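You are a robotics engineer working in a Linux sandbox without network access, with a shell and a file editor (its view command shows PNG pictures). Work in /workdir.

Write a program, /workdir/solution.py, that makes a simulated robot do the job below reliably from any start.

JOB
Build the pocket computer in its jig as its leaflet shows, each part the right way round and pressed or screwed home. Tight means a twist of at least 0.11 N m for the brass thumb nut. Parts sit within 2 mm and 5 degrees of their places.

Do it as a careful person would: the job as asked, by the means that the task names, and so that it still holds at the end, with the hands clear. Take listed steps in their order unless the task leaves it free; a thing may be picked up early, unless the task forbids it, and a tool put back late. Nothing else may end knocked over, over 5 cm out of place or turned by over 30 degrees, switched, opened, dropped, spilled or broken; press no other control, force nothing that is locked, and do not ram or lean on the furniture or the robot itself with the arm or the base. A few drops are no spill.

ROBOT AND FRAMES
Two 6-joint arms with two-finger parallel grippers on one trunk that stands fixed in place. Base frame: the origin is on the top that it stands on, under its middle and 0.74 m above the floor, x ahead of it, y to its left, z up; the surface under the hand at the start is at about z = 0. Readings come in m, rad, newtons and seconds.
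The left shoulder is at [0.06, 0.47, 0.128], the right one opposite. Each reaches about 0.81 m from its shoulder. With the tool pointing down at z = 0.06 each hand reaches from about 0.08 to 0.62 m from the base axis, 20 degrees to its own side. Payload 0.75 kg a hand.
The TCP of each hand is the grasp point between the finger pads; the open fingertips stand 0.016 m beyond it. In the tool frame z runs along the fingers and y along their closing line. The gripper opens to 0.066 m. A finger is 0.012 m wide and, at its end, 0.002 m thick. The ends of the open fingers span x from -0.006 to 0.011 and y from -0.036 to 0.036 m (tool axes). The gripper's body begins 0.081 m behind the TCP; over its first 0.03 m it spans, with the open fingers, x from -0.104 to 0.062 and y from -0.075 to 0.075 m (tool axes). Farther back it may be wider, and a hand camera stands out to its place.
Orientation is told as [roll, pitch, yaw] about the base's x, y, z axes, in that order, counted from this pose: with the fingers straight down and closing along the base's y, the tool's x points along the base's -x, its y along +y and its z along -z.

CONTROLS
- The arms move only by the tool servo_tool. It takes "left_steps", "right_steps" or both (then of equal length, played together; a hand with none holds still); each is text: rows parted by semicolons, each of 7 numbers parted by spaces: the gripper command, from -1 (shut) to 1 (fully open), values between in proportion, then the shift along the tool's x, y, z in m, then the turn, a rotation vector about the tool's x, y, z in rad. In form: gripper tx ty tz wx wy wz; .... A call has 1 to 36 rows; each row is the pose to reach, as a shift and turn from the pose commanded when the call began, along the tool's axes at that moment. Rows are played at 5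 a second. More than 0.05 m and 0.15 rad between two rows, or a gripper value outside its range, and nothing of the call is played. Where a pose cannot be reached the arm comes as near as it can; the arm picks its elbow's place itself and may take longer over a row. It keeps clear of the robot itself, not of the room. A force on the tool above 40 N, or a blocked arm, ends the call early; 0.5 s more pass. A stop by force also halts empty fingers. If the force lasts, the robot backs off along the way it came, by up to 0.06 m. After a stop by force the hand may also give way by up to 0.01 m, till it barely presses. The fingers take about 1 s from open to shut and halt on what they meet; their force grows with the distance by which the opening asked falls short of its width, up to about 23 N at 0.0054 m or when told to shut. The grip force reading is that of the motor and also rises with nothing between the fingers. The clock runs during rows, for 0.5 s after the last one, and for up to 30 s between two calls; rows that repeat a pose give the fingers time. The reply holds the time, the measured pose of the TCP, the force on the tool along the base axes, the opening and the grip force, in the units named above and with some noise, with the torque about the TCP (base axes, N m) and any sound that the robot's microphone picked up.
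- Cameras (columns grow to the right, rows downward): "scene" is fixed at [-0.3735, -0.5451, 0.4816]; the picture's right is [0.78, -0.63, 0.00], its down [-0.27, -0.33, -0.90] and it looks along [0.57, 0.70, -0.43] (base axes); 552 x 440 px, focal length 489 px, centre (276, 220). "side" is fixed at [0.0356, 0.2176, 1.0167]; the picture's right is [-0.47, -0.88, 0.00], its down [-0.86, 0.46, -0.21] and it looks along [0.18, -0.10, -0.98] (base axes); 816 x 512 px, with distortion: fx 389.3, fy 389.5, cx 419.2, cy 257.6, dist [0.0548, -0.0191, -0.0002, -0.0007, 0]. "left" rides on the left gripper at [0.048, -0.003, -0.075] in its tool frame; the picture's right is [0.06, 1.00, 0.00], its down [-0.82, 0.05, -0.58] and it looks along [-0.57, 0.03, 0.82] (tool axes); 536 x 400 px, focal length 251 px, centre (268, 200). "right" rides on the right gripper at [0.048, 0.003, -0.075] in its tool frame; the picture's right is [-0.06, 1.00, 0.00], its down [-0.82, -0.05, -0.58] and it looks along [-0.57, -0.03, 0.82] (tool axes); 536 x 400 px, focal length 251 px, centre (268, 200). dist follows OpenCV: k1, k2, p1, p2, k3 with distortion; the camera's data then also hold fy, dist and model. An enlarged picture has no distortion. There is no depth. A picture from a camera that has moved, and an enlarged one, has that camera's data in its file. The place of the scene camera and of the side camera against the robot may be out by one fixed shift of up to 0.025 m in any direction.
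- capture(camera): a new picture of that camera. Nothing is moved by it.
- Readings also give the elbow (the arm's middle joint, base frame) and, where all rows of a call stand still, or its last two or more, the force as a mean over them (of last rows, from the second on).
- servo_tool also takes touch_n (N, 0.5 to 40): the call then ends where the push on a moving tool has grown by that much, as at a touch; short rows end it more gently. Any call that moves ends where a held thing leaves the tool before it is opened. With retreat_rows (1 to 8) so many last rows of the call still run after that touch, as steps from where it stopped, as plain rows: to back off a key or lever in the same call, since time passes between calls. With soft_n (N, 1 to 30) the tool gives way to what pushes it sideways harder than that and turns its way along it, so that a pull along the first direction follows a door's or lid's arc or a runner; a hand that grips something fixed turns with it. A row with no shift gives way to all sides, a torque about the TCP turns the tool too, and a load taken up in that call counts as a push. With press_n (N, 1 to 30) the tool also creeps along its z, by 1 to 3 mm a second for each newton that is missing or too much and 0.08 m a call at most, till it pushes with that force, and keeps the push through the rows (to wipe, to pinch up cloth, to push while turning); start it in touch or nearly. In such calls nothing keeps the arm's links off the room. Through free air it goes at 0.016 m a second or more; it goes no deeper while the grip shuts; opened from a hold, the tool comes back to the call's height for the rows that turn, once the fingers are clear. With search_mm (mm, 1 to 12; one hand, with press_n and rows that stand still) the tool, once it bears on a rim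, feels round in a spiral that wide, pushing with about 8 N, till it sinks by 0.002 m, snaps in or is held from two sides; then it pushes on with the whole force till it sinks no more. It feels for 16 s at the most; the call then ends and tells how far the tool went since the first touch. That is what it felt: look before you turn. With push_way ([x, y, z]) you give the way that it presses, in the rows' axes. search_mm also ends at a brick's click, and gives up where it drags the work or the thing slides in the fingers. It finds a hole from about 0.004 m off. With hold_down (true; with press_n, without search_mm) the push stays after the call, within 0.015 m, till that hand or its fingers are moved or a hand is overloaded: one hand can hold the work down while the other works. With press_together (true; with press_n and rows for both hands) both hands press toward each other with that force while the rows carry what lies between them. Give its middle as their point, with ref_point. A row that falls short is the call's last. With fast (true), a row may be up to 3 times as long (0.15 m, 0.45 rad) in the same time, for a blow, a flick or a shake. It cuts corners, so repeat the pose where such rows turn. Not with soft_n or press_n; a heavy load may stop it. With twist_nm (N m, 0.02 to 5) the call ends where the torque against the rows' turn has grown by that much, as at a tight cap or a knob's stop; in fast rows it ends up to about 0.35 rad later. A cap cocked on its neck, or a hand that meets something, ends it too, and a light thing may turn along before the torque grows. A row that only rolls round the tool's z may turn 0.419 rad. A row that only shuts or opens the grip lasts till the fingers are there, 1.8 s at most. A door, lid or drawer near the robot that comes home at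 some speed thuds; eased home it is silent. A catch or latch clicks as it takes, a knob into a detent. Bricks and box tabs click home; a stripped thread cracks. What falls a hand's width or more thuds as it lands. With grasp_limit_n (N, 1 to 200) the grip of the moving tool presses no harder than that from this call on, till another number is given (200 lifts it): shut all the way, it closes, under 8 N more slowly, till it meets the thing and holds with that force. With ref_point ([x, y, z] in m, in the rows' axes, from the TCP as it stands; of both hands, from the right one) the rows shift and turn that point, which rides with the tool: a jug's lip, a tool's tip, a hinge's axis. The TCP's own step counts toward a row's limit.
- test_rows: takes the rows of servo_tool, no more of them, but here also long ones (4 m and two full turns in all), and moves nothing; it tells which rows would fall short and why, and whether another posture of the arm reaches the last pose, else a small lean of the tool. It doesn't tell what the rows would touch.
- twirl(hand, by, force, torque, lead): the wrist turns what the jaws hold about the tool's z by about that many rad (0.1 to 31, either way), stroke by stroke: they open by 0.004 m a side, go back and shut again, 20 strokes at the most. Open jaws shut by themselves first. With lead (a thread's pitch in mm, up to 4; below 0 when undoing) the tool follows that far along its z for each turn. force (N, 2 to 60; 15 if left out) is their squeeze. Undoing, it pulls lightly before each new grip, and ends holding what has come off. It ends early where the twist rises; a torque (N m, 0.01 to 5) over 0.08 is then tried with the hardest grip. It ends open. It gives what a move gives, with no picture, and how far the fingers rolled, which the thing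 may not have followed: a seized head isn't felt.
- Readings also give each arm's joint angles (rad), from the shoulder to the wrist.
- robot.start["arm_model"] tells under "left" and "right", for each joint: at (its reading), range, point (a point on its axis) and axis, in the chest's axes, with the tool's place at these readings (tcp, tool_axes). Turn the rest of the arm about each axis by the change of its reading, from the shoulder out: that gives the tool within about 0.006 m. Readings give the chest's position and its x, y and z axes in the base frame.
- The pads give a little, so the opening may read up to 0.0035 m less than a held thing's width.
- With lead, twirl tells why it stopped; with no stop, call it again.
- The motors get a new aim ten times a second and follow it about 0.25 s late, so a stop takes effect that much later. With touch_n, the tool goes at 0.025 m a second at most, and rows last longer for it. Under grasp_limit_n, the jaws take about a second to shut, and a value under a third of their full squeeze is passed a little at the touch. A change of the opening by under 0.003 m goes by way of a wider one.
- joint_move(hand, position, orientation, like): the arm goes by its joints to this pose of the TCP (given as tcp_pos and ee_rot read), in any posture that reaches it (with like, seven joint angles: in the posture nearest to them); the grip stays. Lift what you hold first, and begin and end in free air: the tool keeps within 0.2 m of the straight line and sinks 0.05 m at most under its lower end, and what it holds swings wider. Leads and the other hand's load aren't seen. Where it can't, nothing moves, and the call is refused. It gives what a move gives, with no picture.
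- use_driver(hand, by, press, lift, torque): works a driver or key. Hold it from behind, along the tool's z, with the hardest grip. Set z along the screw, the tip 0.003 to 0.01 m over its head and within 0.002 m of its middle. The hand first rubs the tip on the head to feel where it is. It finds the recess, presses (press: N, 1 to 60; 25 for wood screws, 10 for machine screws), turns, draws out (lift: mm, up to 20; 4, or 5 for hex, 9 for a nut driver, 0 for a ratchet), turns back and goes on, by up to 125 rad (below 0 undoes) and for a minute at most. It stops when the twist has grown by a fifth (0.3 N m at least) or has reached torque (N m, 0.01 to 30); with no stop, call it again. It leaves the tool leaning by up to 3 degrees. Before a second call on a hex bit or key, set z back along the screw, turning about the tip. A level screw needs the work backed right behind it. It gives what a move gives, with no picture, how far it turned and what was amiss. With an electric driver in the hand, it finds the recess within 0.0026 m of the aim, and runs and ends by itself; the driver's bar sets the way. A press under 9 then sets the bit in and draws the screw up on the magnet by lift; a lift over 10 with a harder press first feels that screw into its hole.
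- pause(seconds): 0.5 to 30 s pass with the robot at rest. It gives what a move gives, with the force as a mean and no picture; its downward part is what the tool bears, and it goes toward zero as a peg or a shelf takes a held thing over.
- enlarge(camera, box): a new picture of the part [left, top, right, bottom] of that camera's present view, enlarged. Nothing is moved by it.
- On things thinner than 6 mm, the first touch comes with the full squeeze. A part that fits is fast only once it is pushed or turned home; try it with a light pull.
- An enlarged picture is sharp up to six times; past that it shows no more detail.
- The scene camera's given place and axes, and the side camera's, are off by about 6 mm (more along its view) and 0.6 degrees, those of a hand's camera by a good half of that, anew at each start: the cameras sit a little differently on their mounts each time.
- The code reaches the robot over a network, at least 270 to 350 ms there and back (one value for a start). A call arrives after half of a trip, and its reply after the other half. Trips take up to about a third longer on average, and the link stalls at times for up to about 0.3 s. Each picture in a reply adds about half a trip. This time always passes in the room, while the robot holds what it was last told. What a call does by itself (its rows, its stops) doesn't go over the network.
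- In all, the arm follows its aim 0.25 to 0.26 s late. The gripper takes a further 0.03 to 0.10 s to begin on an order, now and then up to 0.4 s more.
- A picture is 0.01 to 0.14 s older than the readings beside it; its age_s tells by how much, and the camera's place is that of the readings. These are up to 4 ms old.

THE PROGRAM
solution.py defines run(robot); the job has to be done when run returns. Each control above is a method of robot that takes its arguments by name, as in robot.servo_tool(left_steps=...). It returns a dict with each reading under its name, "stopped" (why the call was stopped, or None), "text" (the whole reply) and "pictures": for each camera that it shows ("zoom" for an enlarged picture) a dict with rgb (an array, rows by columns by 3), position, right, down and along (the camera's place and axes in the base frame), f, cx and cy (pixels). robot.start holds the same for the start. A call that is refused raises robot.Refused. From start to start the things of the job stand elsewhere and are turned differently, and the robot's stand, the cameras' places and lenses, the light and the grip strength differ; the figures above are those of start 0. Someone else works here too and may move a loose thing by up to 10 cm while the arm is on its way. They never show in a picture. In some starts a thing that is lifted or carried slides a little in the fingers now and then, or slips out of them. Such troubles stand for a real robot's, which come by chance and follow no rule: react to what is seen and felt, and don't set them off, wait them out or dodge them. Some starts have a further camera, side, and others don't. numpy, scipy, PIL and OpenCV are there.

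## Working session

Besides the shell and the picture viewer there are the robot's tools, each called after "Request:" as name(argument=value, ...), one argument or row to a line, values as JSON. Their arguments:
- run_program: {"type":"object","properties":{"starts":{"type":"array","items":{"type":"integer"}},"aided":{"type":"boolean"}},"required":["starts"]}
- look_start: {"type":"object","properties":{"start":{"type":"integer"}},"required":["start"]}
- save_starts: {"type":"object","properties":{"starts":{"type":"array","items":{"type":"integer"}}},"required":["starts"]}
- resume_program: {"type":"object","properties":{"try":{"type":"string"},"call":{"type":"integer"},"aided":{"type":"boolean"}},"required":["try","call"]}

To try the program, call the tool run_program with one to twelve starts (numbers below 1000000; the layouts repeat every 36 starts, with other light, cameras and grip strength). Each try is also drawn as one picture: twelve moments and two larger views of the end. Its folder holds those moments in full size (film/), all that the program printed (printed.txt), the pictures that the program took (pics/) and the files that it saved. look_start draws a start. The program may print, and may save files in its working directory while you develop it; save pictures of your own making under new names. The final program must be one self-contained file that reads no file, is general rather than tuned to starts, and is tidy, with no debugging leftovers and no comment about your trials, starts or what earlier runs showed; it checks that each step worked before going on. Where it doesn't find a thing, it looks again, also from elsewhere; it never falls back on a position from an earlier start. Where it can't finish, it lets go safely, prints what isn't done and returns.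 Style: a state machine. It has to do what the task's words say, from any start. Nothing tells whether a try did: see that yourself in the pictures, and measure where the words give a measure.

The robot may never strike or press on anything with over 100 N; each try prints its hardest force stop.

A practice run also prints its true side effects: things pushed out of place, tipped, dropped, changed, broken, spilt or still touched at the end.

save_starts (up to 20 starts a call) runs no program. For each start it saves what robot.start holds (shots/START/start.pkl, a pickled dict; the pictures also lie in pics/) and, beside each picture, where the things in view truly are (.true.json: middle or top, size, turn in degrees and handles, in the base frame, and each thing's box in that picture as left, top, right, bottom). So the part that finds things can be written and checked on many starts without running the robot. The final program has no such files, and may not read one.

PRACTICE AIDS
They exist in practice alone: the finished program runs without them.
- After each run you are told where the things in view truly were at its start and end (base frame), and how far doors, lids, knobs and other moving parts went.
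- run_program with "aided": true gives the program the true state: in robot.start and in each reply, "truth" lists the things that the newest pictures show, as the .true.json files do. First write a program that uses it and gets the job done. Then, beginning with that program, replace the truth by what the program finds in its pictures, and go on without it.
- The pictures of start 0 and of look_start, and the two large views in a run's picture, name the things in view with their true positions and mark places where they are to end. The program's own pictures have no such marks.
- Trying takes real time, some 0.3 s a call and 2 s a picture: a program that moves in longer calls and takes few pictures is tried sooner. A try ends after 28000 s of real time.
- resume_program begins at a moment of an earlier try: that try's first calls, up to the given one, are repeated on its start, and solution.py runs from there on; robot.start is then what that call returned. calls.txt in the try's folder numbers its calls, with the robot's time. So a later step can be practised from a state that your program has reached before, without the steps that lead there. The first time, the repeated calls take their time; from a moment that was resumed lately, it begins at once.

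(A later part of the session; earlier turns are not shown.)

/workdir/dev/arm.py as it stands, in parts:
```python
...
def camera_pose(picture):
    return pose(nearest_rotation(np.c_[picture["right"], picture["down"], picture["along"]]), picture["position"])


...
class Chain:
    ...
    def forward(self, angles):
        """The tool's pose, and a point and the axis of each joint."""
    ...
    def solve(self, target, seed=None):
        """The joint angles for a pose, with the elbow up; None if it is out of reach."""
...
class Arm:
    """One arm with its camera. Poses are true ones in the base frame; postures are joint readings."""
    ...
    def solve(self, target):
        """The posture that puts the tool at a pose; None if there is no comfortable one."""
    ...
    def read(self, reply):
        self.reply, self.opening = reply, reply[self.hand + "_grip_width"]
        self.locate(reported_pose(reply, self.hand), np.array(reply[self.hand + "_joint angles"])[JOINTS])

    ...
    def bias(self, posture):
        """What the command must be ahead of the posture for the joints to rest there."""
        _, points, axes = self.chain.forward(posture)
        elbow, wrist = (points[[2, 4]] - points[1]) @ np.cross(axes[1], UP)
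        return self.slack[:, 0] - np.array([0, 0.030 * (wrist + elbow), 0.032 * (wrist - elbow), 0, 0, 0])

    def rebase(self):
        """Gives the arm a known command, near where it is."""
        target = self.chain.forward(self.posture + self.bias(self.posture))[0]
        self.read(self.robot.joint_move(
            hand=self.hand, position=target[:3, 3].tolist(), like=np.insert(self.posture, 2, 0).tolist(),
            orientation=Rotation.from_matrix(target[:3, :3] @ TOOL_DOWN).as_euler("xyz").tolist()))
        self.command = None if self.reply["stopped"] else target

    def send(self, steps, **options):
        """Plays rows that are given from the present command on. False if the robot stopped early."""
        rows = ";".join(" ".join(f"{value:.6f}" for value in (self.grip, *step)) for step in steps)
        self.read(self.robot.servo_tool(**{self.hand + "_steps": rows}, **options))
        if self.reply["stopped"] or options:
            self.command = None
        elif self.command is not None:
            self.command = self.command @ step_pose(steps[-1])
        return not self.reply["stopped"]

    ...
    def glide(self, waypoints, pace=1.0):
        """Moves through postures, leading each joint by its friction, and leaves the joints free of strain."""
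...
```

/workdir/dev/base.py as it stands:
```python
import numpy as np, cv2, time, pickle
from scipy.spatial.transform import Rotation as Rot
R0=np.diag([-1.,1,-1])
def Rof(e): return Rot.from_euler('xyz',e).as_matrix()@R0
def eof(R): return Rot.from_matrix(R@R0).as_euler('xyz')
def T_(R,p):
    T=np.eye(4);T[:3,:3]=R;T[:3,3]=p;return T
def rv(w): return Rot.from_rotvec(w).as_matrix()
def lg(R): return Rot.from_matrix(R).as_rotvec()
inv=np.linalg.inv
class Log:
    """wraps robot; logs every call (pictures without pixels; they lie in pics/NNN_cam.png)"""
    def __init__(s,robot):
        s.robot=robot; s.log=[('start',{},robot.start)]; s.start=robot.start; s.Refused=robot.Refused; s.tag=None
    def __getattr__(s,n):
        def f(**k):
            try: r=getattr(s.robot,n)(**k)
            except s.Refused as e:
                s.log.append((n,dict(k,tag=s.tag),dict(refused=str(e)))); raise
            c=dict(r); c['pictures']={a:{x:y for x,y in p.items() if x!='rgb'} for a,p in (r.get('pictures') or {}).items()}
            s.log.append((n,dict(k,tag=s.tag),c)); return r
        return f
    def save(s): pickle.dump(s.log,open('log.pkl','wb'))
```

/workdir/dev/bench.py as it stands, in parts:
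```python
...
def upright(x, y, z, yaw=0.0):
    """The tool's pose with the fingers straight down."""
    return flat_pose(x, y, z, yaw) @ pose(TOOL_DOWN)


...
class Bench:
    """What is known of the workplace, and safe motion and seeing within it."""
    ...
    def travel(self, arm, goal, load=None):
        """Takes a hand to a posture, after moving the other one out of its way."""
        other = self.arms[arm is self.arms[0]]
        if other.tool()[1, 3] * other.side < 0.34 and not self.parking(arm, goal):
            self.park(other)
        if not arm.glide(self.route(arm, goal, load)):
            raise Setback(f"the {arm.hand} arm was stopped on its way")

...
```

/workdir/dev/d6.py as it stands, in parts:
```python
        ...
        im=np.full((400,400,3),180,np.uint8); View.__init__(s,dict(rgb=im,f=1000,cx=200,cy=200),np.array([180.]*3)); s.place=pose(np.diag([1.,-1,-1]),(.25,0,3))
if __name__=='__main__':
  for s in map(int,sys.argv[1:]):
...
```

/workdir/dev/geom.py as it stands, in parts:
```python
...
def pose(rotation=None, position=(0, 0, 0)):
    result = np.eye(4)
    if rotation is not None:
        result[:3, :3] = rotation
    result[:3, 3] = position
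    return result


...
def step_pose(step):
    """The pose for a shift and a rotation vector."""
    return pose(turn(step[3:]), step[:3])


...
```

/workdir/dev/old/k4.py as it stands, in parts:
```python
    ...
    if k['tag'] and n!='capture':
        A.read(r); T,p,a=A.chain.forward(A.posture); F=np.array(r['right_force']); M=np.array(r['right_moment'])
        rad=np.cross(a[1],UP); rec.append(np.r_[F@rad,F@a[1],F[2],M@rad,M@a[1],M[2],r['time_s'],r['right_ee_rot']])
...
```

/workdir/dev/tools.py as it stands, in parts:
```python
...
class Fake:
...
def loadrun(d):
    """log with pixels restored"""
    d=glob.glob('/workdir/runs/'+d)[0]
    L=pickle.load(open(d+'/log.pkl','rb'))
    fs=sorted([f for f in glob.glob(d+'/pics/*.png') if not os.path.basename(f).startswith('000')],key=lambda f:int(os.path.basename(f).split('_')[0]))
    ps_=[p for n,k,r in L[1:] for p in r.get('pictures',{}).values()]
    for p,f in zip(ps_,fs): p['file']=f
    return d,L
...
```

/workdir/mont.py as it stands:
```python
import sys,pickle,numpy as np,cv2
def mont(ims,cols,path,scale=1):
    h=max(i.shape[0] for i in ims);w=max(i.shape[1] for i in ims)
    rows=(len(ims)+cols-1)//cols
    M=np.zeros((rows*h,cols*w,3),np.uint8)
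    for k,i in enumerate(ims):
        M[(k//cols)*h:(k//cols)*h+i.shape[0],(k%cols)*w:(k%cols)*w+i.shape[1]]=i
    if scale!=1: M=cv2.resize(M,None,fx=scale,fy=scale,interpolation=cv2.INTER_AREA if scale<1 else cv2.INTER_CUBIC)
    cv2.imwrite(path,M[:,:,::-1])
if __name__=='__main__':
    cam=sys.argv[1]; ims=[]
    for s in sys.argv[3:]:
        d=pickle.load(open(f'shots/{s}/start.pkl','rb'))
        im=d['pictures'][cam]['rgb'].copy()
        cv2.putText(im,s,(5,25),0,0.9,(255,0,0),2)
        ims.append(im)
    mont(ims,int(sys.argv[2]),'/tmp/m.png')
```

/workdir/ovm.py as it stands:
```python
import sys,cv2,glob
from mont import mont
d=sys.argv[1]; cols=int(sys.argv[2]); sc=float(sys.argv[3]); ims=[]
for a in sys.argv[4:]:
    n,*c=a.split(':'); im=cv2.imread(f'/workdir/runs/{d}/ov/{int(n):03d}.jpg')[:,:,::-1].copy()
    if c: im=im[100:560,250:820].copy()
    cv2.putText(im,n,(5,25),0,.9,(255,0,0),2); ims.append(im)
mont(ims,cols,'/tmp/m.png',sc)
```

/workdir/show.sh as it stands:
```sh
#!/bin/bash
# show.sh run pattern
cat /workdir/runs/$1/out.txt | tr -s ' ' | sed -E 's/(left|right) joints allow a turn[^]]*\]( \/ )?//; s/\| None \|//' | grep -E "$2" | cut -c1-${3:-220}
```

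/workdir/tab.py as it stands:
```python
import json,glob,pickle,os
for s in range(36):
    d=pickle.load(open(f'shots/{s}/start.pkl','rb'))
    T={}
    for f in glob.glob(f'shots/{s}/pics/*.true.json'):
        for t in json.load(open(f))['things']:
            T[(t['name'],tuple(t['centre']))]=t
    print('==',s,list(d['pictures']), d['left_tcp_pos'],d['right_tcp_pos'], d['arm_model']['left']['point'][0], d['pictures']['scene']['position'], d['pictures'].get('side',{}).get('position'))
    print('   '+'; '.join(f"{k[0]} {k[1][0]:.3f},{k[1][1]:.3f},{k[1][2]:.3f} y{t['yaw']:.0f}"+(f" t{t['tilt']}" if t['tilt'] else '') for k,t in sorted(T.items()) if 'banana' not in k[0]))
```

View /tmp/m.png

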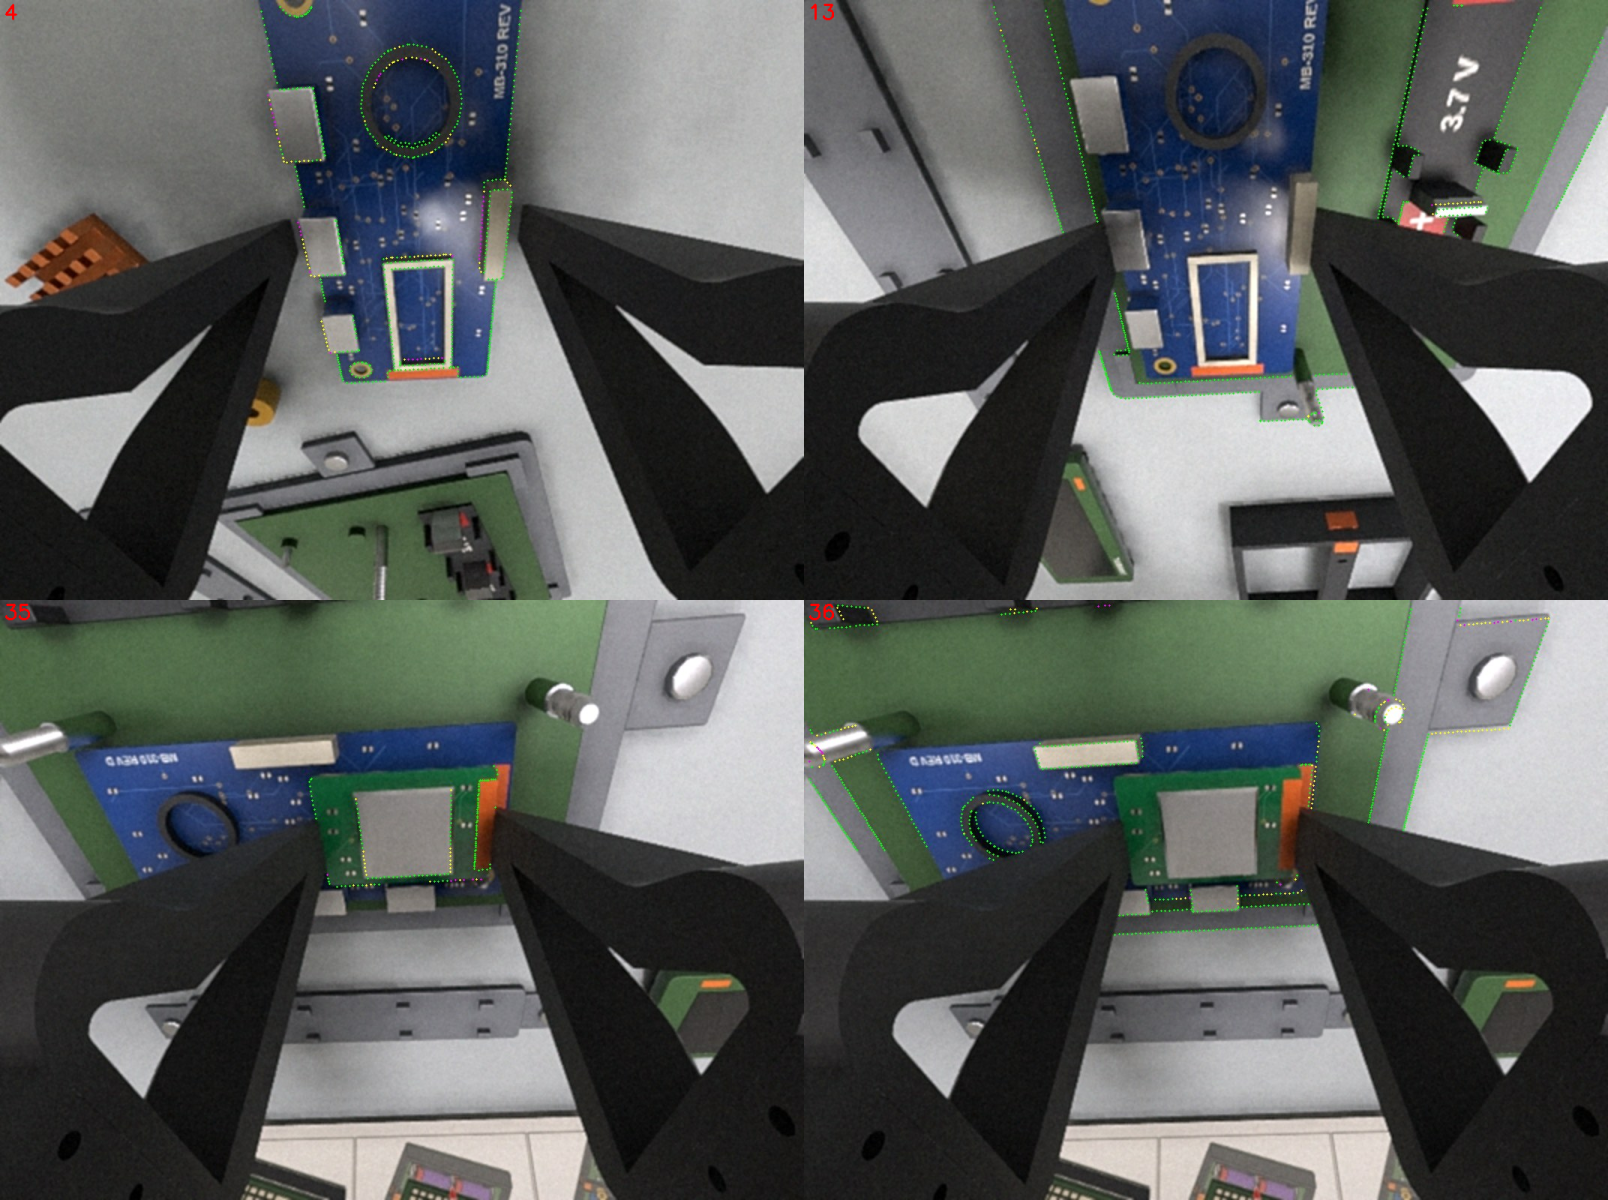

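```bash
cd /workdir; ./show.sh 010_start1 '^#(14[0-9]|15[0-6]) '; ./show.sh 010_start13 '^#(13[6-9]|14[0-7]) '; python ovm.py 010_start1 4 .7 39:c 41:c 43:c 45:c 56:c 58:c 60:c 62:c 64:c 70:c 83:c 112:c
```

```text
#140 open F [-1.25 1.16 10.23] M [-0.04 0. -0.07] w 33.00   
#141 held copper heat sink 0.28 [s0.14 n217 l0.56 v0.47 f1.0] [ 0.05 0.26 -0.05 -0.21 0.05 -0.01] o062
#141 jig 0.71 505 [-0.05 -0. -0.2 -0.07 -0.07 -0. ] o063
#141 misfit [-5.91 -1.5 -7.53 0.88 1.83 -0.05] 33.00 
#145 seated 0.92 [s0.81 n126 l0.00 v0.00 f0.0] [ 0.08 -0.6 -0.25 -0.33 -1.05 0.18] o064
#145 CHECKPOINT round speaker 
#145 plan right 0 0.04 
#147 follow round speaker 0.94 [s0.90 n39 l0.99 v1.00 f1.0] [ 1.12 1.6 -0.82 0.01 0.01 -0. ] o065
#149 follow round speaker 0.89 [s0.81 n64 l0.97 v1.00 f1.0] [-0.28 0.53 0.45 0.05 0.14 -0. ] o066
#151 follow round speaker 0.87 [s0.80 n71 l0.95 v1.00 f1.0] [ 0.35 -0.03 0.24 -0.28 -0.15 0. ] o067
#151 take miss [-1.36 -0.23 0.56 0.03 -0.18 0.18] 
#152 closed 26.50 33.20 
#154 held round speaker 0.78 [s0.65 n68 l0.93 v1.00 f1.0] [ 0.22 -0.13 -0.33 -0.26 -0.14 -0. ] o068
#156 held round speaker 0.82 [s0.77 n66 l0.88 v1.00 f1.0] [ 0.03 -0. -0.09 0.49 0.25 -0. ] o069
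#156 jig 0.78 494 [ 0.54 -0.17 -0.48 0.19 0.39 0.22] o070
#156 misfit [-1.6 1.47 50.27 0.42 -0.02 -0.25] 26.50 
#136 down F [-1.2 -3.1 -0.5] M [0. 0.03 0.02] w 27.30   
#137 held copper heat sink 0.53 [s0.68 n240 l0.42 v1.00 f1.0] [-0.09 0.07 0.14 0.13 0.18 0.09] o059
#137 jig 0.91 481 [ 0.23 0.14 0.08 -0. -0.02 -0. ] o060
#137 misfit [-0.78 -0.12 1.9 -0.24 0.12 0.19] 27.30 
#138 press 6 F [-0.15 -0.78 6.54] M [-0.05 0.12 0.04] w 27.30   
#139 held copper heat sink 0.53 [s0.59 n239 l0.48 v1.00 f1.0] [ 0.07 -0.11 -0.05 -0.47 -0.27 -0.23] o061
#139 jig 0.80 467 [-0.12 -0.21 -0.52 -0.22 -0.08 0.09] o062
#139 misfit [-5.17 1.86 0.18 -0.02 1.09 -0.13] 27.30 
#140 press 15 F [ 0.07 -0.01 15.19] M [-0.39 0.19 0.06] w 27.30   
#141 held copper heat sink 0.57 [s0.56 n237 l0.59 v1.00 f1.0] [ 0.08 -0.04 0.16 -0.3 -1.11 -0.04] o063
#141 jig 0.75 451 [-0.02 0.26 0.04 -0.05 -0.09 0.03] o064
#141 misfit [-7.55 2.8 -0.33 0.04 0.77 -0.2 ] 27.30 
#142 open F [-1.21 -0.7 10.42] M [-0.12 -0.03 -0.03] w 33.20   
#143 held copper heat sink 0.31 [s0.13 n197 l0.75 v0.67 f1.0] [0.13 0. 0.04 0. 0.07 0.05] o065
#143 jig 0.78 512 [ 0.06 0.17 -0.01 -0.13 -0.05 0.06] o066
#143 misfit [-8.07 -1.38 -6.37 -0.28 0.4 -0.02] 33.20 
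#147 seated 0.85 [s0.57 n122 l0.00 v0.00 f0.0] [-0.84 -0.97 0.43 0.18 -2.81 -0.59] o067
#147 CHECKPOINT round speaker 
#147 plan right 0 0.00 
```

View /tmp/m.png

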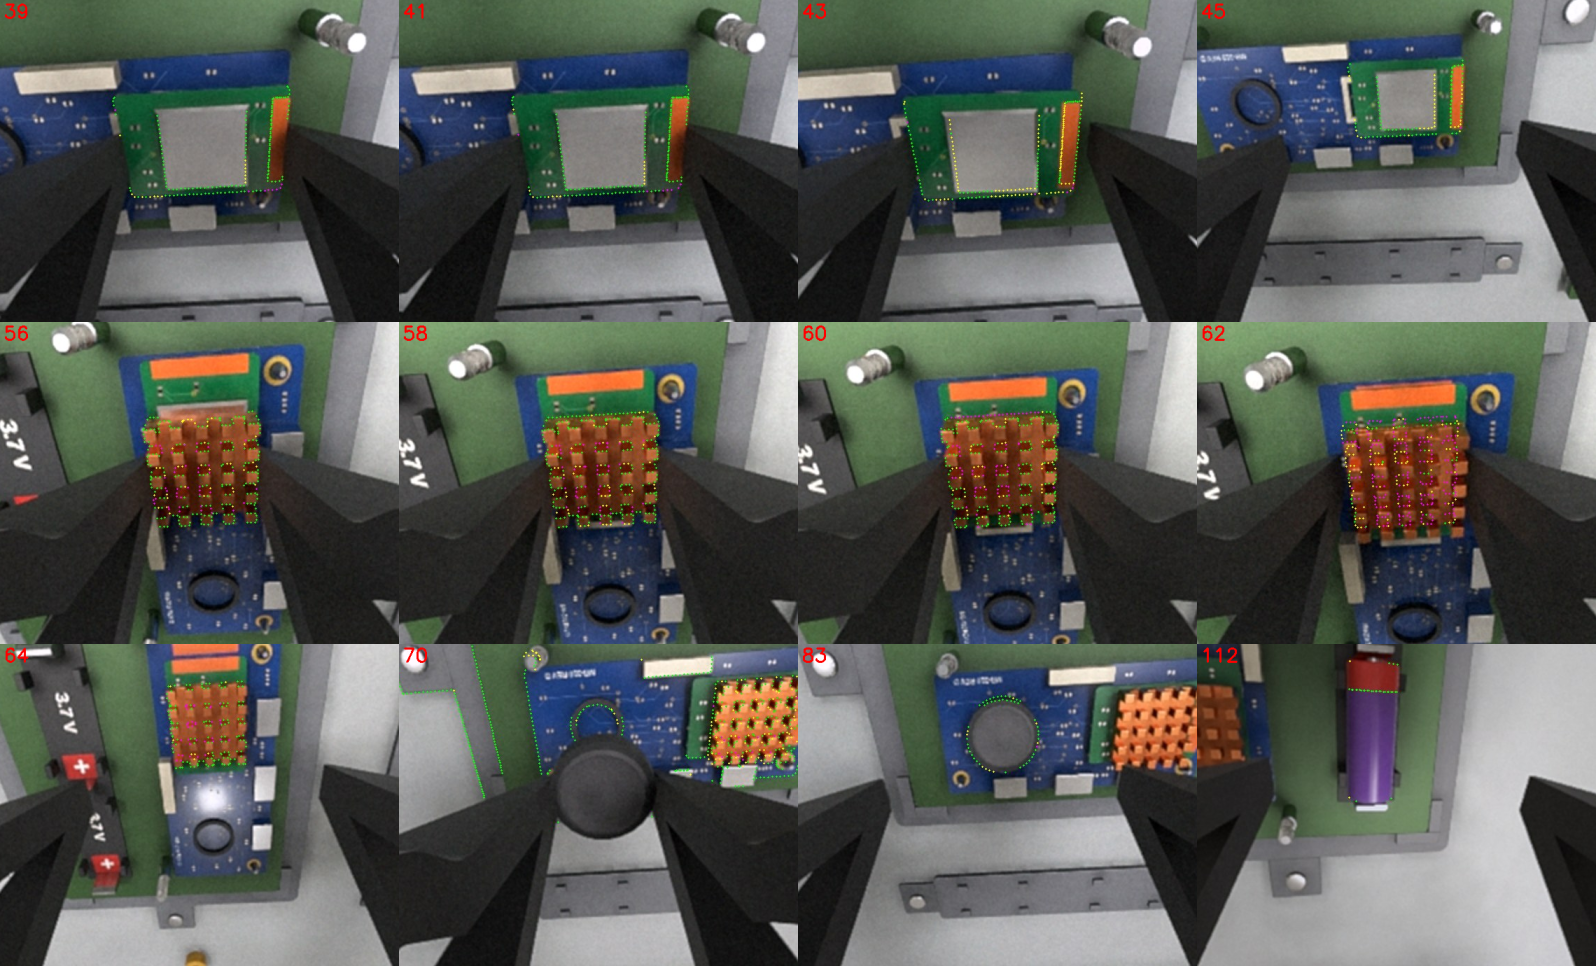

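```bash
cd /workdir/dev; cat > e1.py <<'E'
from tools import *
from arm import *
np.set_printoptions(precision=1,suppress=True,linewidth=200,formatter={'float':lambda x:f'{x:6.1f}'})
def replay(run,hand,log=None):
    """per call: rows' joint commands (if known), posture, force"""
    L=log or loadrun(run)[1]; a=Arm(Fake(L[0][2]),hand); C=None; out=[]
    for i,(n,k,r) in enumerate(L):
        if n=='joint_move' and k['hand']==hand and 'refused' not in r:
            C=pose(Rotation.from_euler('xyz',k['orientation']).as_matrix()@TOOL_DOWN,k['position']); a.read(r); out.append((i,k.get('tag'),[a.chain.solve(C,a.posture)],a.posture,r,a))
        if n=='servo_tool' and hand+'_steps' in k and C is not None:
            rows=np.array([x.split() for x in k[hand+'_steps'].split(';')],float); a.read(r)
            Q=[a.chain.solve(C@step_pose(x[1:]),a.posture) for x in rows]; C=C@step_pose(rows[-1,1:])
            out.append((i,k.get('tag'),Q,a.posture,r,a))
            if len(k)>2 or r['stopped']: C=None
    return out
if __name__=='__main__':
    R=replay('009_start0','right'); q0=R[3][3]; c0=R[3][2][-1]
    for i,tag,Q,q,r,a in R:
        if tag in('stair','stair4','j1'):
            _,P,A=a.chain.forward(q); J=np.c_[np.cross(A,np.array(r['right_tcp_pos'])-P),A].T
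            F=np.array(r.get('right_mean force',r['right_force']))
            print(tag[-4:],(Q[-1]-c0)*1e3,(q-q0)*1e3,F,np.array(r['right_moment'])*100)
E
python e1.py
```

```text
tair [   1.5   -0.0    0.0    1.5    1.5    1.5] [  -0.2   -3.7    1.4    1.6   -1.4   -0.5] [   0.3    0.9    0.4] [  -2.0    3.0    1.0]
tair [   3.0    0.0    0.0    3.0    3.0    3.0] [   0.7   -4.7    3.1   -0.3   -2.8    0.8] [   1.7    4.3    1.0] [  -3.0    5.0    4.0]
tair [   4.5    0.0    0.0    4.5    4.5    4.5] [   0.8   -3.7    1.0    0.9    8.4    0.6] [  -0.5   -3.1   -0.9] [   6.0   -5.0    5.0]
tair [   6.0    0.0    0.0    6.0    6.0    6.0] [   2.9   -3.2    0.5    0.9    8.4    1.7] [   0.3   -0.3   -0.6] [  -2.0   -7.0   11.0]
tair [   7.5    0.0    0.0    7.5    7.5    7.5] [   4.0   -3.3    0.3    0.9    8.7    2.8] [  -0.7   -3.9   -2.0] [   9.0   -8.0    9.0]
tair [   9.0    0.0    0.0    9.0    9.0    9.0] [   6.8   -3.5    0.1    0.9    9.2    5.6] [  -0.2   -0.1    0.3] [   1.0   -4.0   13.0]
tair [  10.5    0.0    0.0   10.5   10.5   10.5] [   7.5   -2.3   -1.3    7.9   11.0    5.8] [   0.3    1.1    0.3] [   5.0  -12.0    5.0]
tair [  12.0    0.0    0.0   12.0   12.0   12.0] [   7.4   -3.7    1.4   11.4    6.8    5.0] [   3.5    6.9    2.3] [  -8.0   -2.0    7.0]
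tair [  13.5    0.0    0.0   13.5   13.5   13.5] [  10.5   -2.7   -0.2   10.6    9.2    8.2] [   1.6    4.1    1.2] [  -7.0    6.0   13.0]
tair [  15.0    0.0    0.0   15.0   15.0   15.0] [  10.2   -4.0    2.1   13.0   15.7    7.4] [   0.1   -3.5   -0.3] [   6.0   -8.0   10.0]
tair [  16.5    0.0    0.0   16.5   16.5   16.5] [  12.5   -3.7    1.5   13.0   16.0    7.7] [   0.2   -2.7   -1.0] [   6.0  -11.0    9.0]
tair [  18.0    0.0    0.0   18.0   18.0   18.0] [  15.4   -3.5    0.8   13.1   16.4   10.6] [   0.8   -0.1    0.2] [ -11.0   -4.0   11.0]
tair [  19.5    0.0    0.0   19.5   19.5   19.5] [  17.1   -4.2   -0.3   13.7   27.9   21.2] [  -2.8   -9.0   -2.8] [   4.0   -7.0   10.0]
tair [  21.0    0.0    0.0   21.0   21.0   21.0] [  19.8   -4.0   -0.2   14.1   26.7   23.8] [  -0.4   -3.1   -0.6] [ -11.0   -6.0   13.0]
tair [  22.5    0.0   -0.0   22.5   22.5   22.5] [  19.4   -4.7    0.6   21.1   22.7   24.0] [   2.3    3.6    1.2] [  -9.0   -3.0    9.0]
tair [  24.0    0.0    0.0   24.0   24.0   24.0] [  19.6   -4.8    0.8   21.1   22.6   24.2] [   1.1   -0.2    0.2] [  -4.0   -5.0   10.0]
tair [  22.5    0.0   -0.0   22.5   22.5   22.5] [  19.9   -4.6    0.4   21.1   22.8   24.4] [  -1.2   -3.7   -0.5] [   4.0   -8.0    4.0]
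tair [  21.0    0.0   -0.0   21.0   21.0   21.0] [  19.6   -4.9    0.6   22.1   23.3   24.0] [  -2.9   -6.7   -1.6] [   6.0  -11.0   -4.0]
tair [  19.5    0.0    0.0   19.5   19.5   19.5] [  19.7   -4.6   -0.2   22.1   23.8   24.1] [  -1.5   -4.2   -0.3] [   0.0   -8.0   -6.0]
tair [  18.0    0.0    0.0   18.0   18.0   18.0] [  20.1   -4.2   -1.3   21.1   24.1   24.6] [  -1.9   -0.5    0.4] [ -10.0   -2.0   -5.0]
tair [  16.5    0.0    0.0   16.5   16.5   16.5] [  19.9   -2.6   -3.0   14.0   17.3   24.0] [   0.9    3.1    1.0] [ -10.0    2.0   -1.0]
tair [  15.0    0.0    0.0   15.0   15.0   15.0] [  18.7   -3.3   -1.6   14.4   15.6   24.6] [   1.6    3.9    1.3] [ -11.0   -5.0   -7.0]
tair [  13.5    0.0    0.0   13.5   13.5   13.5] [  16.6   -3.7   -2.0   14.4   16.4   22.6] [  -0.9   -2.1   -0.2] [   3.0   -6.0   -8.0]
tair [  12.0    0.0    0.0   12.0   12.0   12.0] [  16.4   -3.6   -2.4   14.4   16.8   22.4] [  -1.0   -2.6   -0.1] [  -7.0   -5.0   -8.0]
tair [  10.5    0.0    0.0   10.5   10.5   10.5] [  14.6   -2.8   -2.8   10.7   17.2   16.3] [  -0.8   -2.8   -1.1] [   0.0    0.0   -5.0]
tair [   9.0    0.0    0.0    9.0    9.0    9.0] [  11.5   -2.7   -3.3   10.7   17.6   15.3] [  -2.7   -3.5   -1.2] [  -3.0   -7.0   -6.0]
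tair [   7.5    0.0   -0.0    7.5    7.5    7.5] [  10.2   -3.1   -3.4   10.3    8.3   13.0] [   2.2    6.3    0.9] [  -4.0    9.0   -8.0]
tair [   6.0    0.0   -0.0    6.0    6.0    6.0] [  10.0   -2.9   -3.6   10.3    8.4   12.8] [  -0.4   -0.7   -0.2] [   5.0    7.0  -12.0]
tair [   4.5    0.0   -0.0    4.5    4.5    4.5] [   6.7   -3.0   -3.9   10.3    8.7    9.5] [  -0.5    1.0    0.4] [   2.0    9.0   -8.0]
tair [   3.0    0.0   -0.0    3.0    3.0    3.0] [   5.6   -2.4   -3.9    3.9   10.0    2.8] [  -3.2   -5.5   -1.3] [  11.0    1.0  -12.0]
tair [   1.5    0.0   -0.0    1.5    1.5    1.5] [   4.6   -2.1   -4.7    3.9   10.5    0.8] [  -3.1   -4.6   -1.0] [  10.0    4.0  -11.0]
tair [  -0.0    0.0   -0.0    0.0    0.0   -0.0] [   3.1   -4.0   -2.6    3.6    5.9   -0.6] [  -1.4   -2.0   -0.1] [  -5.0    5.0  -14.0]
air4 [  -0.0    0.0    0.0    0.0    1.5   -0.0] [   2.3   -2.6   -4.8    4.8    4.0   -1.7] [  -0.1    0.9    0.8] [  -8.0   11.0  -18.0]
air4 [  -0.0   -0.0    0.0    0.0    3.0   -0.0] [   2.4   -2.1   -5.0    2.8    0.6   -1.2] [   1.0    3.7    0.6] [   9.0    3.0  -11.0]
air4 [  -0.0   -0.0    0.0    0.0    4.5   -0.0] [   2.7   -4.0   -2.3    0.8    4.4   -0.5] [  -0.1   -1.1    0.5] [  11.0    4.0   -1.0]
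air4 [  -0.0   -0.0    0.0    0.0    6.0   -0.0] [   3.0   -2.6   -4.3   -0.0    6.8   -0.0] [   1.4    4.0    0.8] [  -5.0    9.0    3.0]
air4 [  -0.0   -0.0    0.0    0.0    7.5   -0.0] [   2.9   -2.8   -3.5   -0.0    6.3   -0.1] [   2.3    4.0    1.0] [  -3.0    7.0    2.0]
air4 [  -0.0   -0.0    0.0    0.0    9.0   -0.0] [   3.0   -3.3   -2.7   -0.0    6.0    0.0] [   2.0    3.2    0.9] [  -8.0    9.0   -2.0]
air4 [  -0.0   -0.0    0.0    0.0   10.5   -0.0] [   2.4   -3.5   -0.1    0.2    5.7   -0.6] [   2.9    8.2    1.8] [  -6.0    6.0    2.0]
air4 [  -0.0   -0.0    0.0    0.0   12.0   -0.0] [   2.4   -3.4    0.2    0.2    5.5   -0.6] [   2.9    7.0    1.8] [ -10.0   10.0    0.0]
air4 [  -0.0   -0.0    0.0    0.0   13.5   -0.0] [   1.6   -2.8   -0.7    2.0   11.9   -1.8] [  -0.6   -1.6    0.1] [   7.0   -6.0   -3.0]
air4 [  -0.0   -0.0    0.0    0.0   15.0   -0.0] [   1.6   -2.8   -0.7    2.0   11.9   -1.8] [  -1.0    0.7    0.0] [   3.0   -8.0   -4.0]
air4 [  -0.0   -0.0    0.0    0.0   13.5   -0.0] [   1.6   -3.2   -0.2    2.0   11.7   -1.8] [  -0.1    1.7   -0.3] [  -3.0   -6.0  -11.0]
air4 [  -0.0   -0.0    0.0    0.0   12.0   -0.0] [   1.5   -3.5    0.4    2.0   11.5   -1.9] [  -1.9   -3.5   -1.4] [   4.0   -8.0  -10.0]
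air4 [  -0.0   -0.0    0.0    0.0   10.5   -0.0] [   1.4   -3.1   -0.6    1.9   12.1   -2.0] [  -2.1   -3.1   -0.5] [   7.0   -8.0  -10.0]
air4 [  -0.0   -0.0    0.0    0.0    9.0   -0.0] [   1.2   -3.8    0.5    1.9   11.7   -2.2] [  -3.1   -4.9   -1.3] [   9.0   -9.0   -3.0]
air4 [  -0.0   -0.0    0.0    0.0    7.5   -0.0] [   1.2   -3.1   -1.3    3.0   15.4   -2.5] [  -0.8   -3.1   -1.7] [  -1.0   -1.0   -4.0]
air4 [  -0.0    0.0    0.0    0.0    6.0   -0.0] [   1.4   -4.0    0.5    1.6    7.4   -1.9] [   0.1    1.0    0.6] [  -7.0   10.0   -7.0]
air4 [  -0.0    0.0    0.0    0.0    4.5   -0.0] [   1.1   -3.5   -0.7    2.0    7.2   -2.3] [  -0.1    0.2    1.1] [  -6.0    6.0   -3.0]
air4 [  -0.0    0.0    0.0    0.0    3.0   -0.0] [   1.1   -3.5   -0.7    2.0    7.2   -2.3] [   0.7    0.1    0.0] [  -9.0    9.0   -4.0]
air4 [  -0.0    0.0    0.0    0.0    1.5   -0.0] [   0.9   -3.3   -1.0    2.0    7.3   -2.5] [  -0.4    0.4   -0.2] [  -3.0   10.0   -3.0]
air4 [  -0.0    0.0    0.0    0.0   -0.0   -0.0] [   0.9   -3.3   -1.0    2.0    7.3   -2.5] [   0.6    0.3    0.0] [  -5.0    7.0   -2.0]
j1 [  -0.0    0.0    0.0    0.0   -0.0   -0.0] [   1.7   -3.9   -0.1    0.9    4.3   -1.5] [  -0.5   -1.5   -0.3] [   8.0    5.0    0.0]
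j1 [  -0.0    0.0    0.0    0.0   -0.0   -0.0] [   0.9   -2.3   -3.1    2.0    0.7   -2.5] [  -0.4   -0.6   -0.4] [   7.0   -2.0   -4.0]
j1 [  -0.0    0.0    0.0    0.0   -0.0   -0.0] [   0.6   -2.9   -2.4    0.4    4.3   -2.5] [  -0.9   -1.4    0.3] [  -9.0    7.0   -6.0]
j1 [  -0.0    0.0    0.0    0.0   -0.0   -0.0] [   0.9   -2.8   -2.9   -0.7    2.1   -2.0] [   0.9    1.9    1.0] [  -9.0    0.0    0.0]
j1 [  -0.0    0.0    0.0    0.0   -0.0   -0.0] [   1.0   -3.2   -1.9    0.4    4.2   -2.1] [   0.3    0.8   -0.1] [ -11.0    3.0   -5.0]
j1 [  -0.0    0.0    0.0    0.0   -0.0   -0.0] [   1.3   -3.5   -0.3    0.1   -1.6   -1.7] [   0.5    2.8    0.5] [   8.0   -4.0   -7.0]
j1 [  -0.0    0.0    0.0    0.0   -0.0   -0.0] [   1.1   -3.4   -0.5    2.7    2.8   -2.5] [   1.0    0.9    0.3] [ -11.0    1.0   -6.0]
j1 [  -0.0    0.0    0.0    0.0   -0.0   -0.0] [   1.3   -2.5   -2.4    1.9    5.6   -2.1] [  -2.5   -3.2   -0.5] [   5.0   -7.0   -1.0]
j1 [  -0.0    0.0    0.0    0.0   -0.0   -0.0] [   1.6   -1.5   -0.6   -2.2    9.8   -0.9] [  -3.4   -5.9   -2.5] [   7.0  -11.0   -3.0]
j1 [  -0.0    0.0    0.0    0.0   -0.0   -0.0] [   1.1   -1.0   -2.5   -0.2    6.6   -1.8] [  -0.9    0.1   -0.4] [ -10.0    9.0   -5.0]
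j1 [  -0.0    0.0    0.0    0.0   -0.0   -0.0] [   0.4   -1.2   -2.1    0.9    3.7   -2.8] [   2.2    5.4    0.1] [   1.0    0.0   -1.0]
j1 [  -0.0    0.0    0.0    0.0   -0.0   -0.0] [   0.4   -1.1   -1.6    1.2   -0.1   -2.9] [  -0.3    0.5   -1.0] [   5.0   -6.0   -4.0]
j1 [  -0.0    0.0    0.0    0.0   -0.0   -0.0] [   0.2   -0.9   -1.9    2.7    1.7   -3.4] [   0.2    3.6    0.2] [  -7.0    3.0   -2.0]
j1 [  -0.0    0.0    0.0    0.0   -0.0   -0.0] [   0.4   -0.5   -3.6    2.0    7.1   -3.1] [  -2.8   -5.2   -2.8] [   6.0    0.0    1.0]
```

```bash
cd /workdir; cp solution.py dev/old/exp_pick1.py; cat > solution.py <<'E'
import sys; sys.path.insert(0,'/workdir/dev')
from base import Log
from bench import *
def run(robot):
    robot=Log(robot); B=Bench(robot)
    try:
        for a in B.arms: a.rebase()
        a=B.arms[1]; a.grip=-1; B.travel(a,a.solve(upright(.12,-.02,.1,0.)) if 0 else a.solve(upright(.245,-.02,.1,0.))); q=a.posture; c=q+a.bias(q); F=lambda c:a.chain.forward(c)[0]
        def jm(c):
            T=F(c); a.read(robot.joint_move(hand='right',position=T[:3,3].tolist(),like=np.insert(c,2,0).tolist(),orientation=Rotation.from_matrix(T[:3,:3]@TOOL_DOWN).as_euler('xyz').tolist())); a.command=T
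        robot.tag='stair'
        for k in range(3): jm(c)
        for k in range(10): c=c+np.array([1,0,0,1,1,1])*1.5e-3; jm(c)
        for k in range(10): c=c-np.array([1,0,0,1,1,1])*1.5e-3; jm(c)
        for j in (1,2):
            for s,n in ((1,7),(-1,14),(1,7)):
                for k in range(n): c=c+np.eye(6)[j]*s*3e-3; jm(c)
        robot.tag='go'
        B.travel(a,a.solve(upright(.36,-.11,.08,0.))); a.glide([a.solve(upright(.36,-.11,.024,0.))]); q=a.posture; c=q+a.bias(q)
        robot.tag='press'
        for k in range(14): c=c+np.eye(6)[1]*5e-3; jm(c)
        for k in range(6): c=c+np.eye(6)[2]*5e-3; jm(c)
        for k in range(6): c=c-np.eye(6)[2]*5e-3; jm(c)
        for k in range(14): c=c-np.eye(6)[1]*5e-3; jm(c)
    finally: robot.save()
E
python tab.py | grep -A1 '^== 23 '
```

```text
== 23 ['scene', 'right', 'left', 'side'] [0.3946, 0.4713, 0.2024] [0.3415, -0.363, 0.3253] [0.06, 0.47, -0.048] [ 0.0694 -0.7983  0.409 ] [-0.0727  0.2594  1.0088]
   brass thumb nut 0.176,-0.331,0.006 y-86; brass thumb nut 0.425,-0.098,0.006 y16; copper heat sink 0.273,-0.303,0.005 y57; dock leaflet 0.448,0.745,0.133 y-90; keyboard unit 0.372,-0.201,0.006 y-158; lithium cell 0.134,0.013,0.009 y105; lithium cell 0.375,-0.040,0.013 y-90; main board 0.123,-0.188,0.005 y-19; middle frame 0.167,0.211,0.012 y139; processor module 0.100,-0.274,0.004 y34; round speaker 0.098,-0.102,0.006 y80; scorched board 0.250,0.605,0.008 y-97; screen unit 0.380,0.201,0.006 y83
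```

Request:
run_program(
  starts=[1],
)

```text
start 1: the program ran to its end; ended at 138 s after 125 calls; force stops 0; side effects: none; picture: runs/011_start1/film.png
truly, at the start (base frame, m): main board middle [0.186, -0.184, 0.005], turned -106.0 degrees; round speaker middle [-0.007, -0.1, 0.006], turned 32.0 degrees; middle frame middle [0.207, 0.267, 0.012], turned -87.0 degrees; processor module middle [-0.004, -0.191, 0.004], turned 65.0 degrees; copper heat sink middle [0.272, -0.199, 0.005], turned -78.0 degrees; lithium cell middle [0.473, 0.243, 0.009], turned 81.0 degrees; lithium cell middle [0.034, 0.116, 0.009], turned -16.0 degrees; brass thumb nut middle [0.088, -0.24, 0.006], turned -28.0 degrees; brass thumb nut middle [0.255, -0.143, 0.006], turned 117.0 degrees; screen unit middle [0.373, 0.201, 0.006], turned -90.0 degrees; keyboard unit middle [0.268, -0.347, 0.006], turned -166.0 degrees; back shell middle [0.245, 0.0, 0.023], turned -90.0 degrees; pocket computer leaflet middle [0.567, -0.011, 0.133], turned -88.0 degrees; red banana plug middle [0.175, -0.438, 0.006], turned -1.0 degrees; yellow banana plug middle [0.241, -0.458, 0.006], turned -1.0 degrees; black banana plug middle [0.305, -0.483, 0.006], turned -1.0 degrees
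truly, at the end (base frame, m): main board middle [0.186, -0.184, 0.005], turned -106.0 degrees; round speaker middle [-0.007, -0.1, 0.006], turned 32.0 degrees; middle frame middle [0.207, 0.267, 0.012], turned -87.0 degrees; processor module middle [-0.004, -0.191, 0.004], turned 65.0 degrees; copper heat sink middle [0.272, -0.199, 0.005], turned -78.0 degrees; lithium cell middle [0.473, 0.243, 0.009], turned 81.0 degrees; lithium cell middle [0.034, 0.116, 0.009], turned -16.0 degrees; brass thumb nut middle [0.088, -0.24, 0.006], turned -28.0 degrees; brass thumb nut middle [0.255, -0.143, 0.006], turned 117.0 degrees; screen unit middle [0.373, 0.201, 0.006], turned -90.0 degrees; keyboard unit middle [0.268, -0.347, 0.006], turned -166.0 degrees; back shell middle [0.245, 0.0, 0.023], turned -90.0 degrees; pocket computer leaflet middle [0.567, -0.011, 0.133], turned -88.0 degrees; scorched board middle [0.25, 0.605, 0.008], turned -97.0 degrees; yellow banana plug middle [0.241, -0.458, 0.006], turned -1.0 degrees; new board middle [0.03, 0.615, 0.008], turned -86.0 degrees
```

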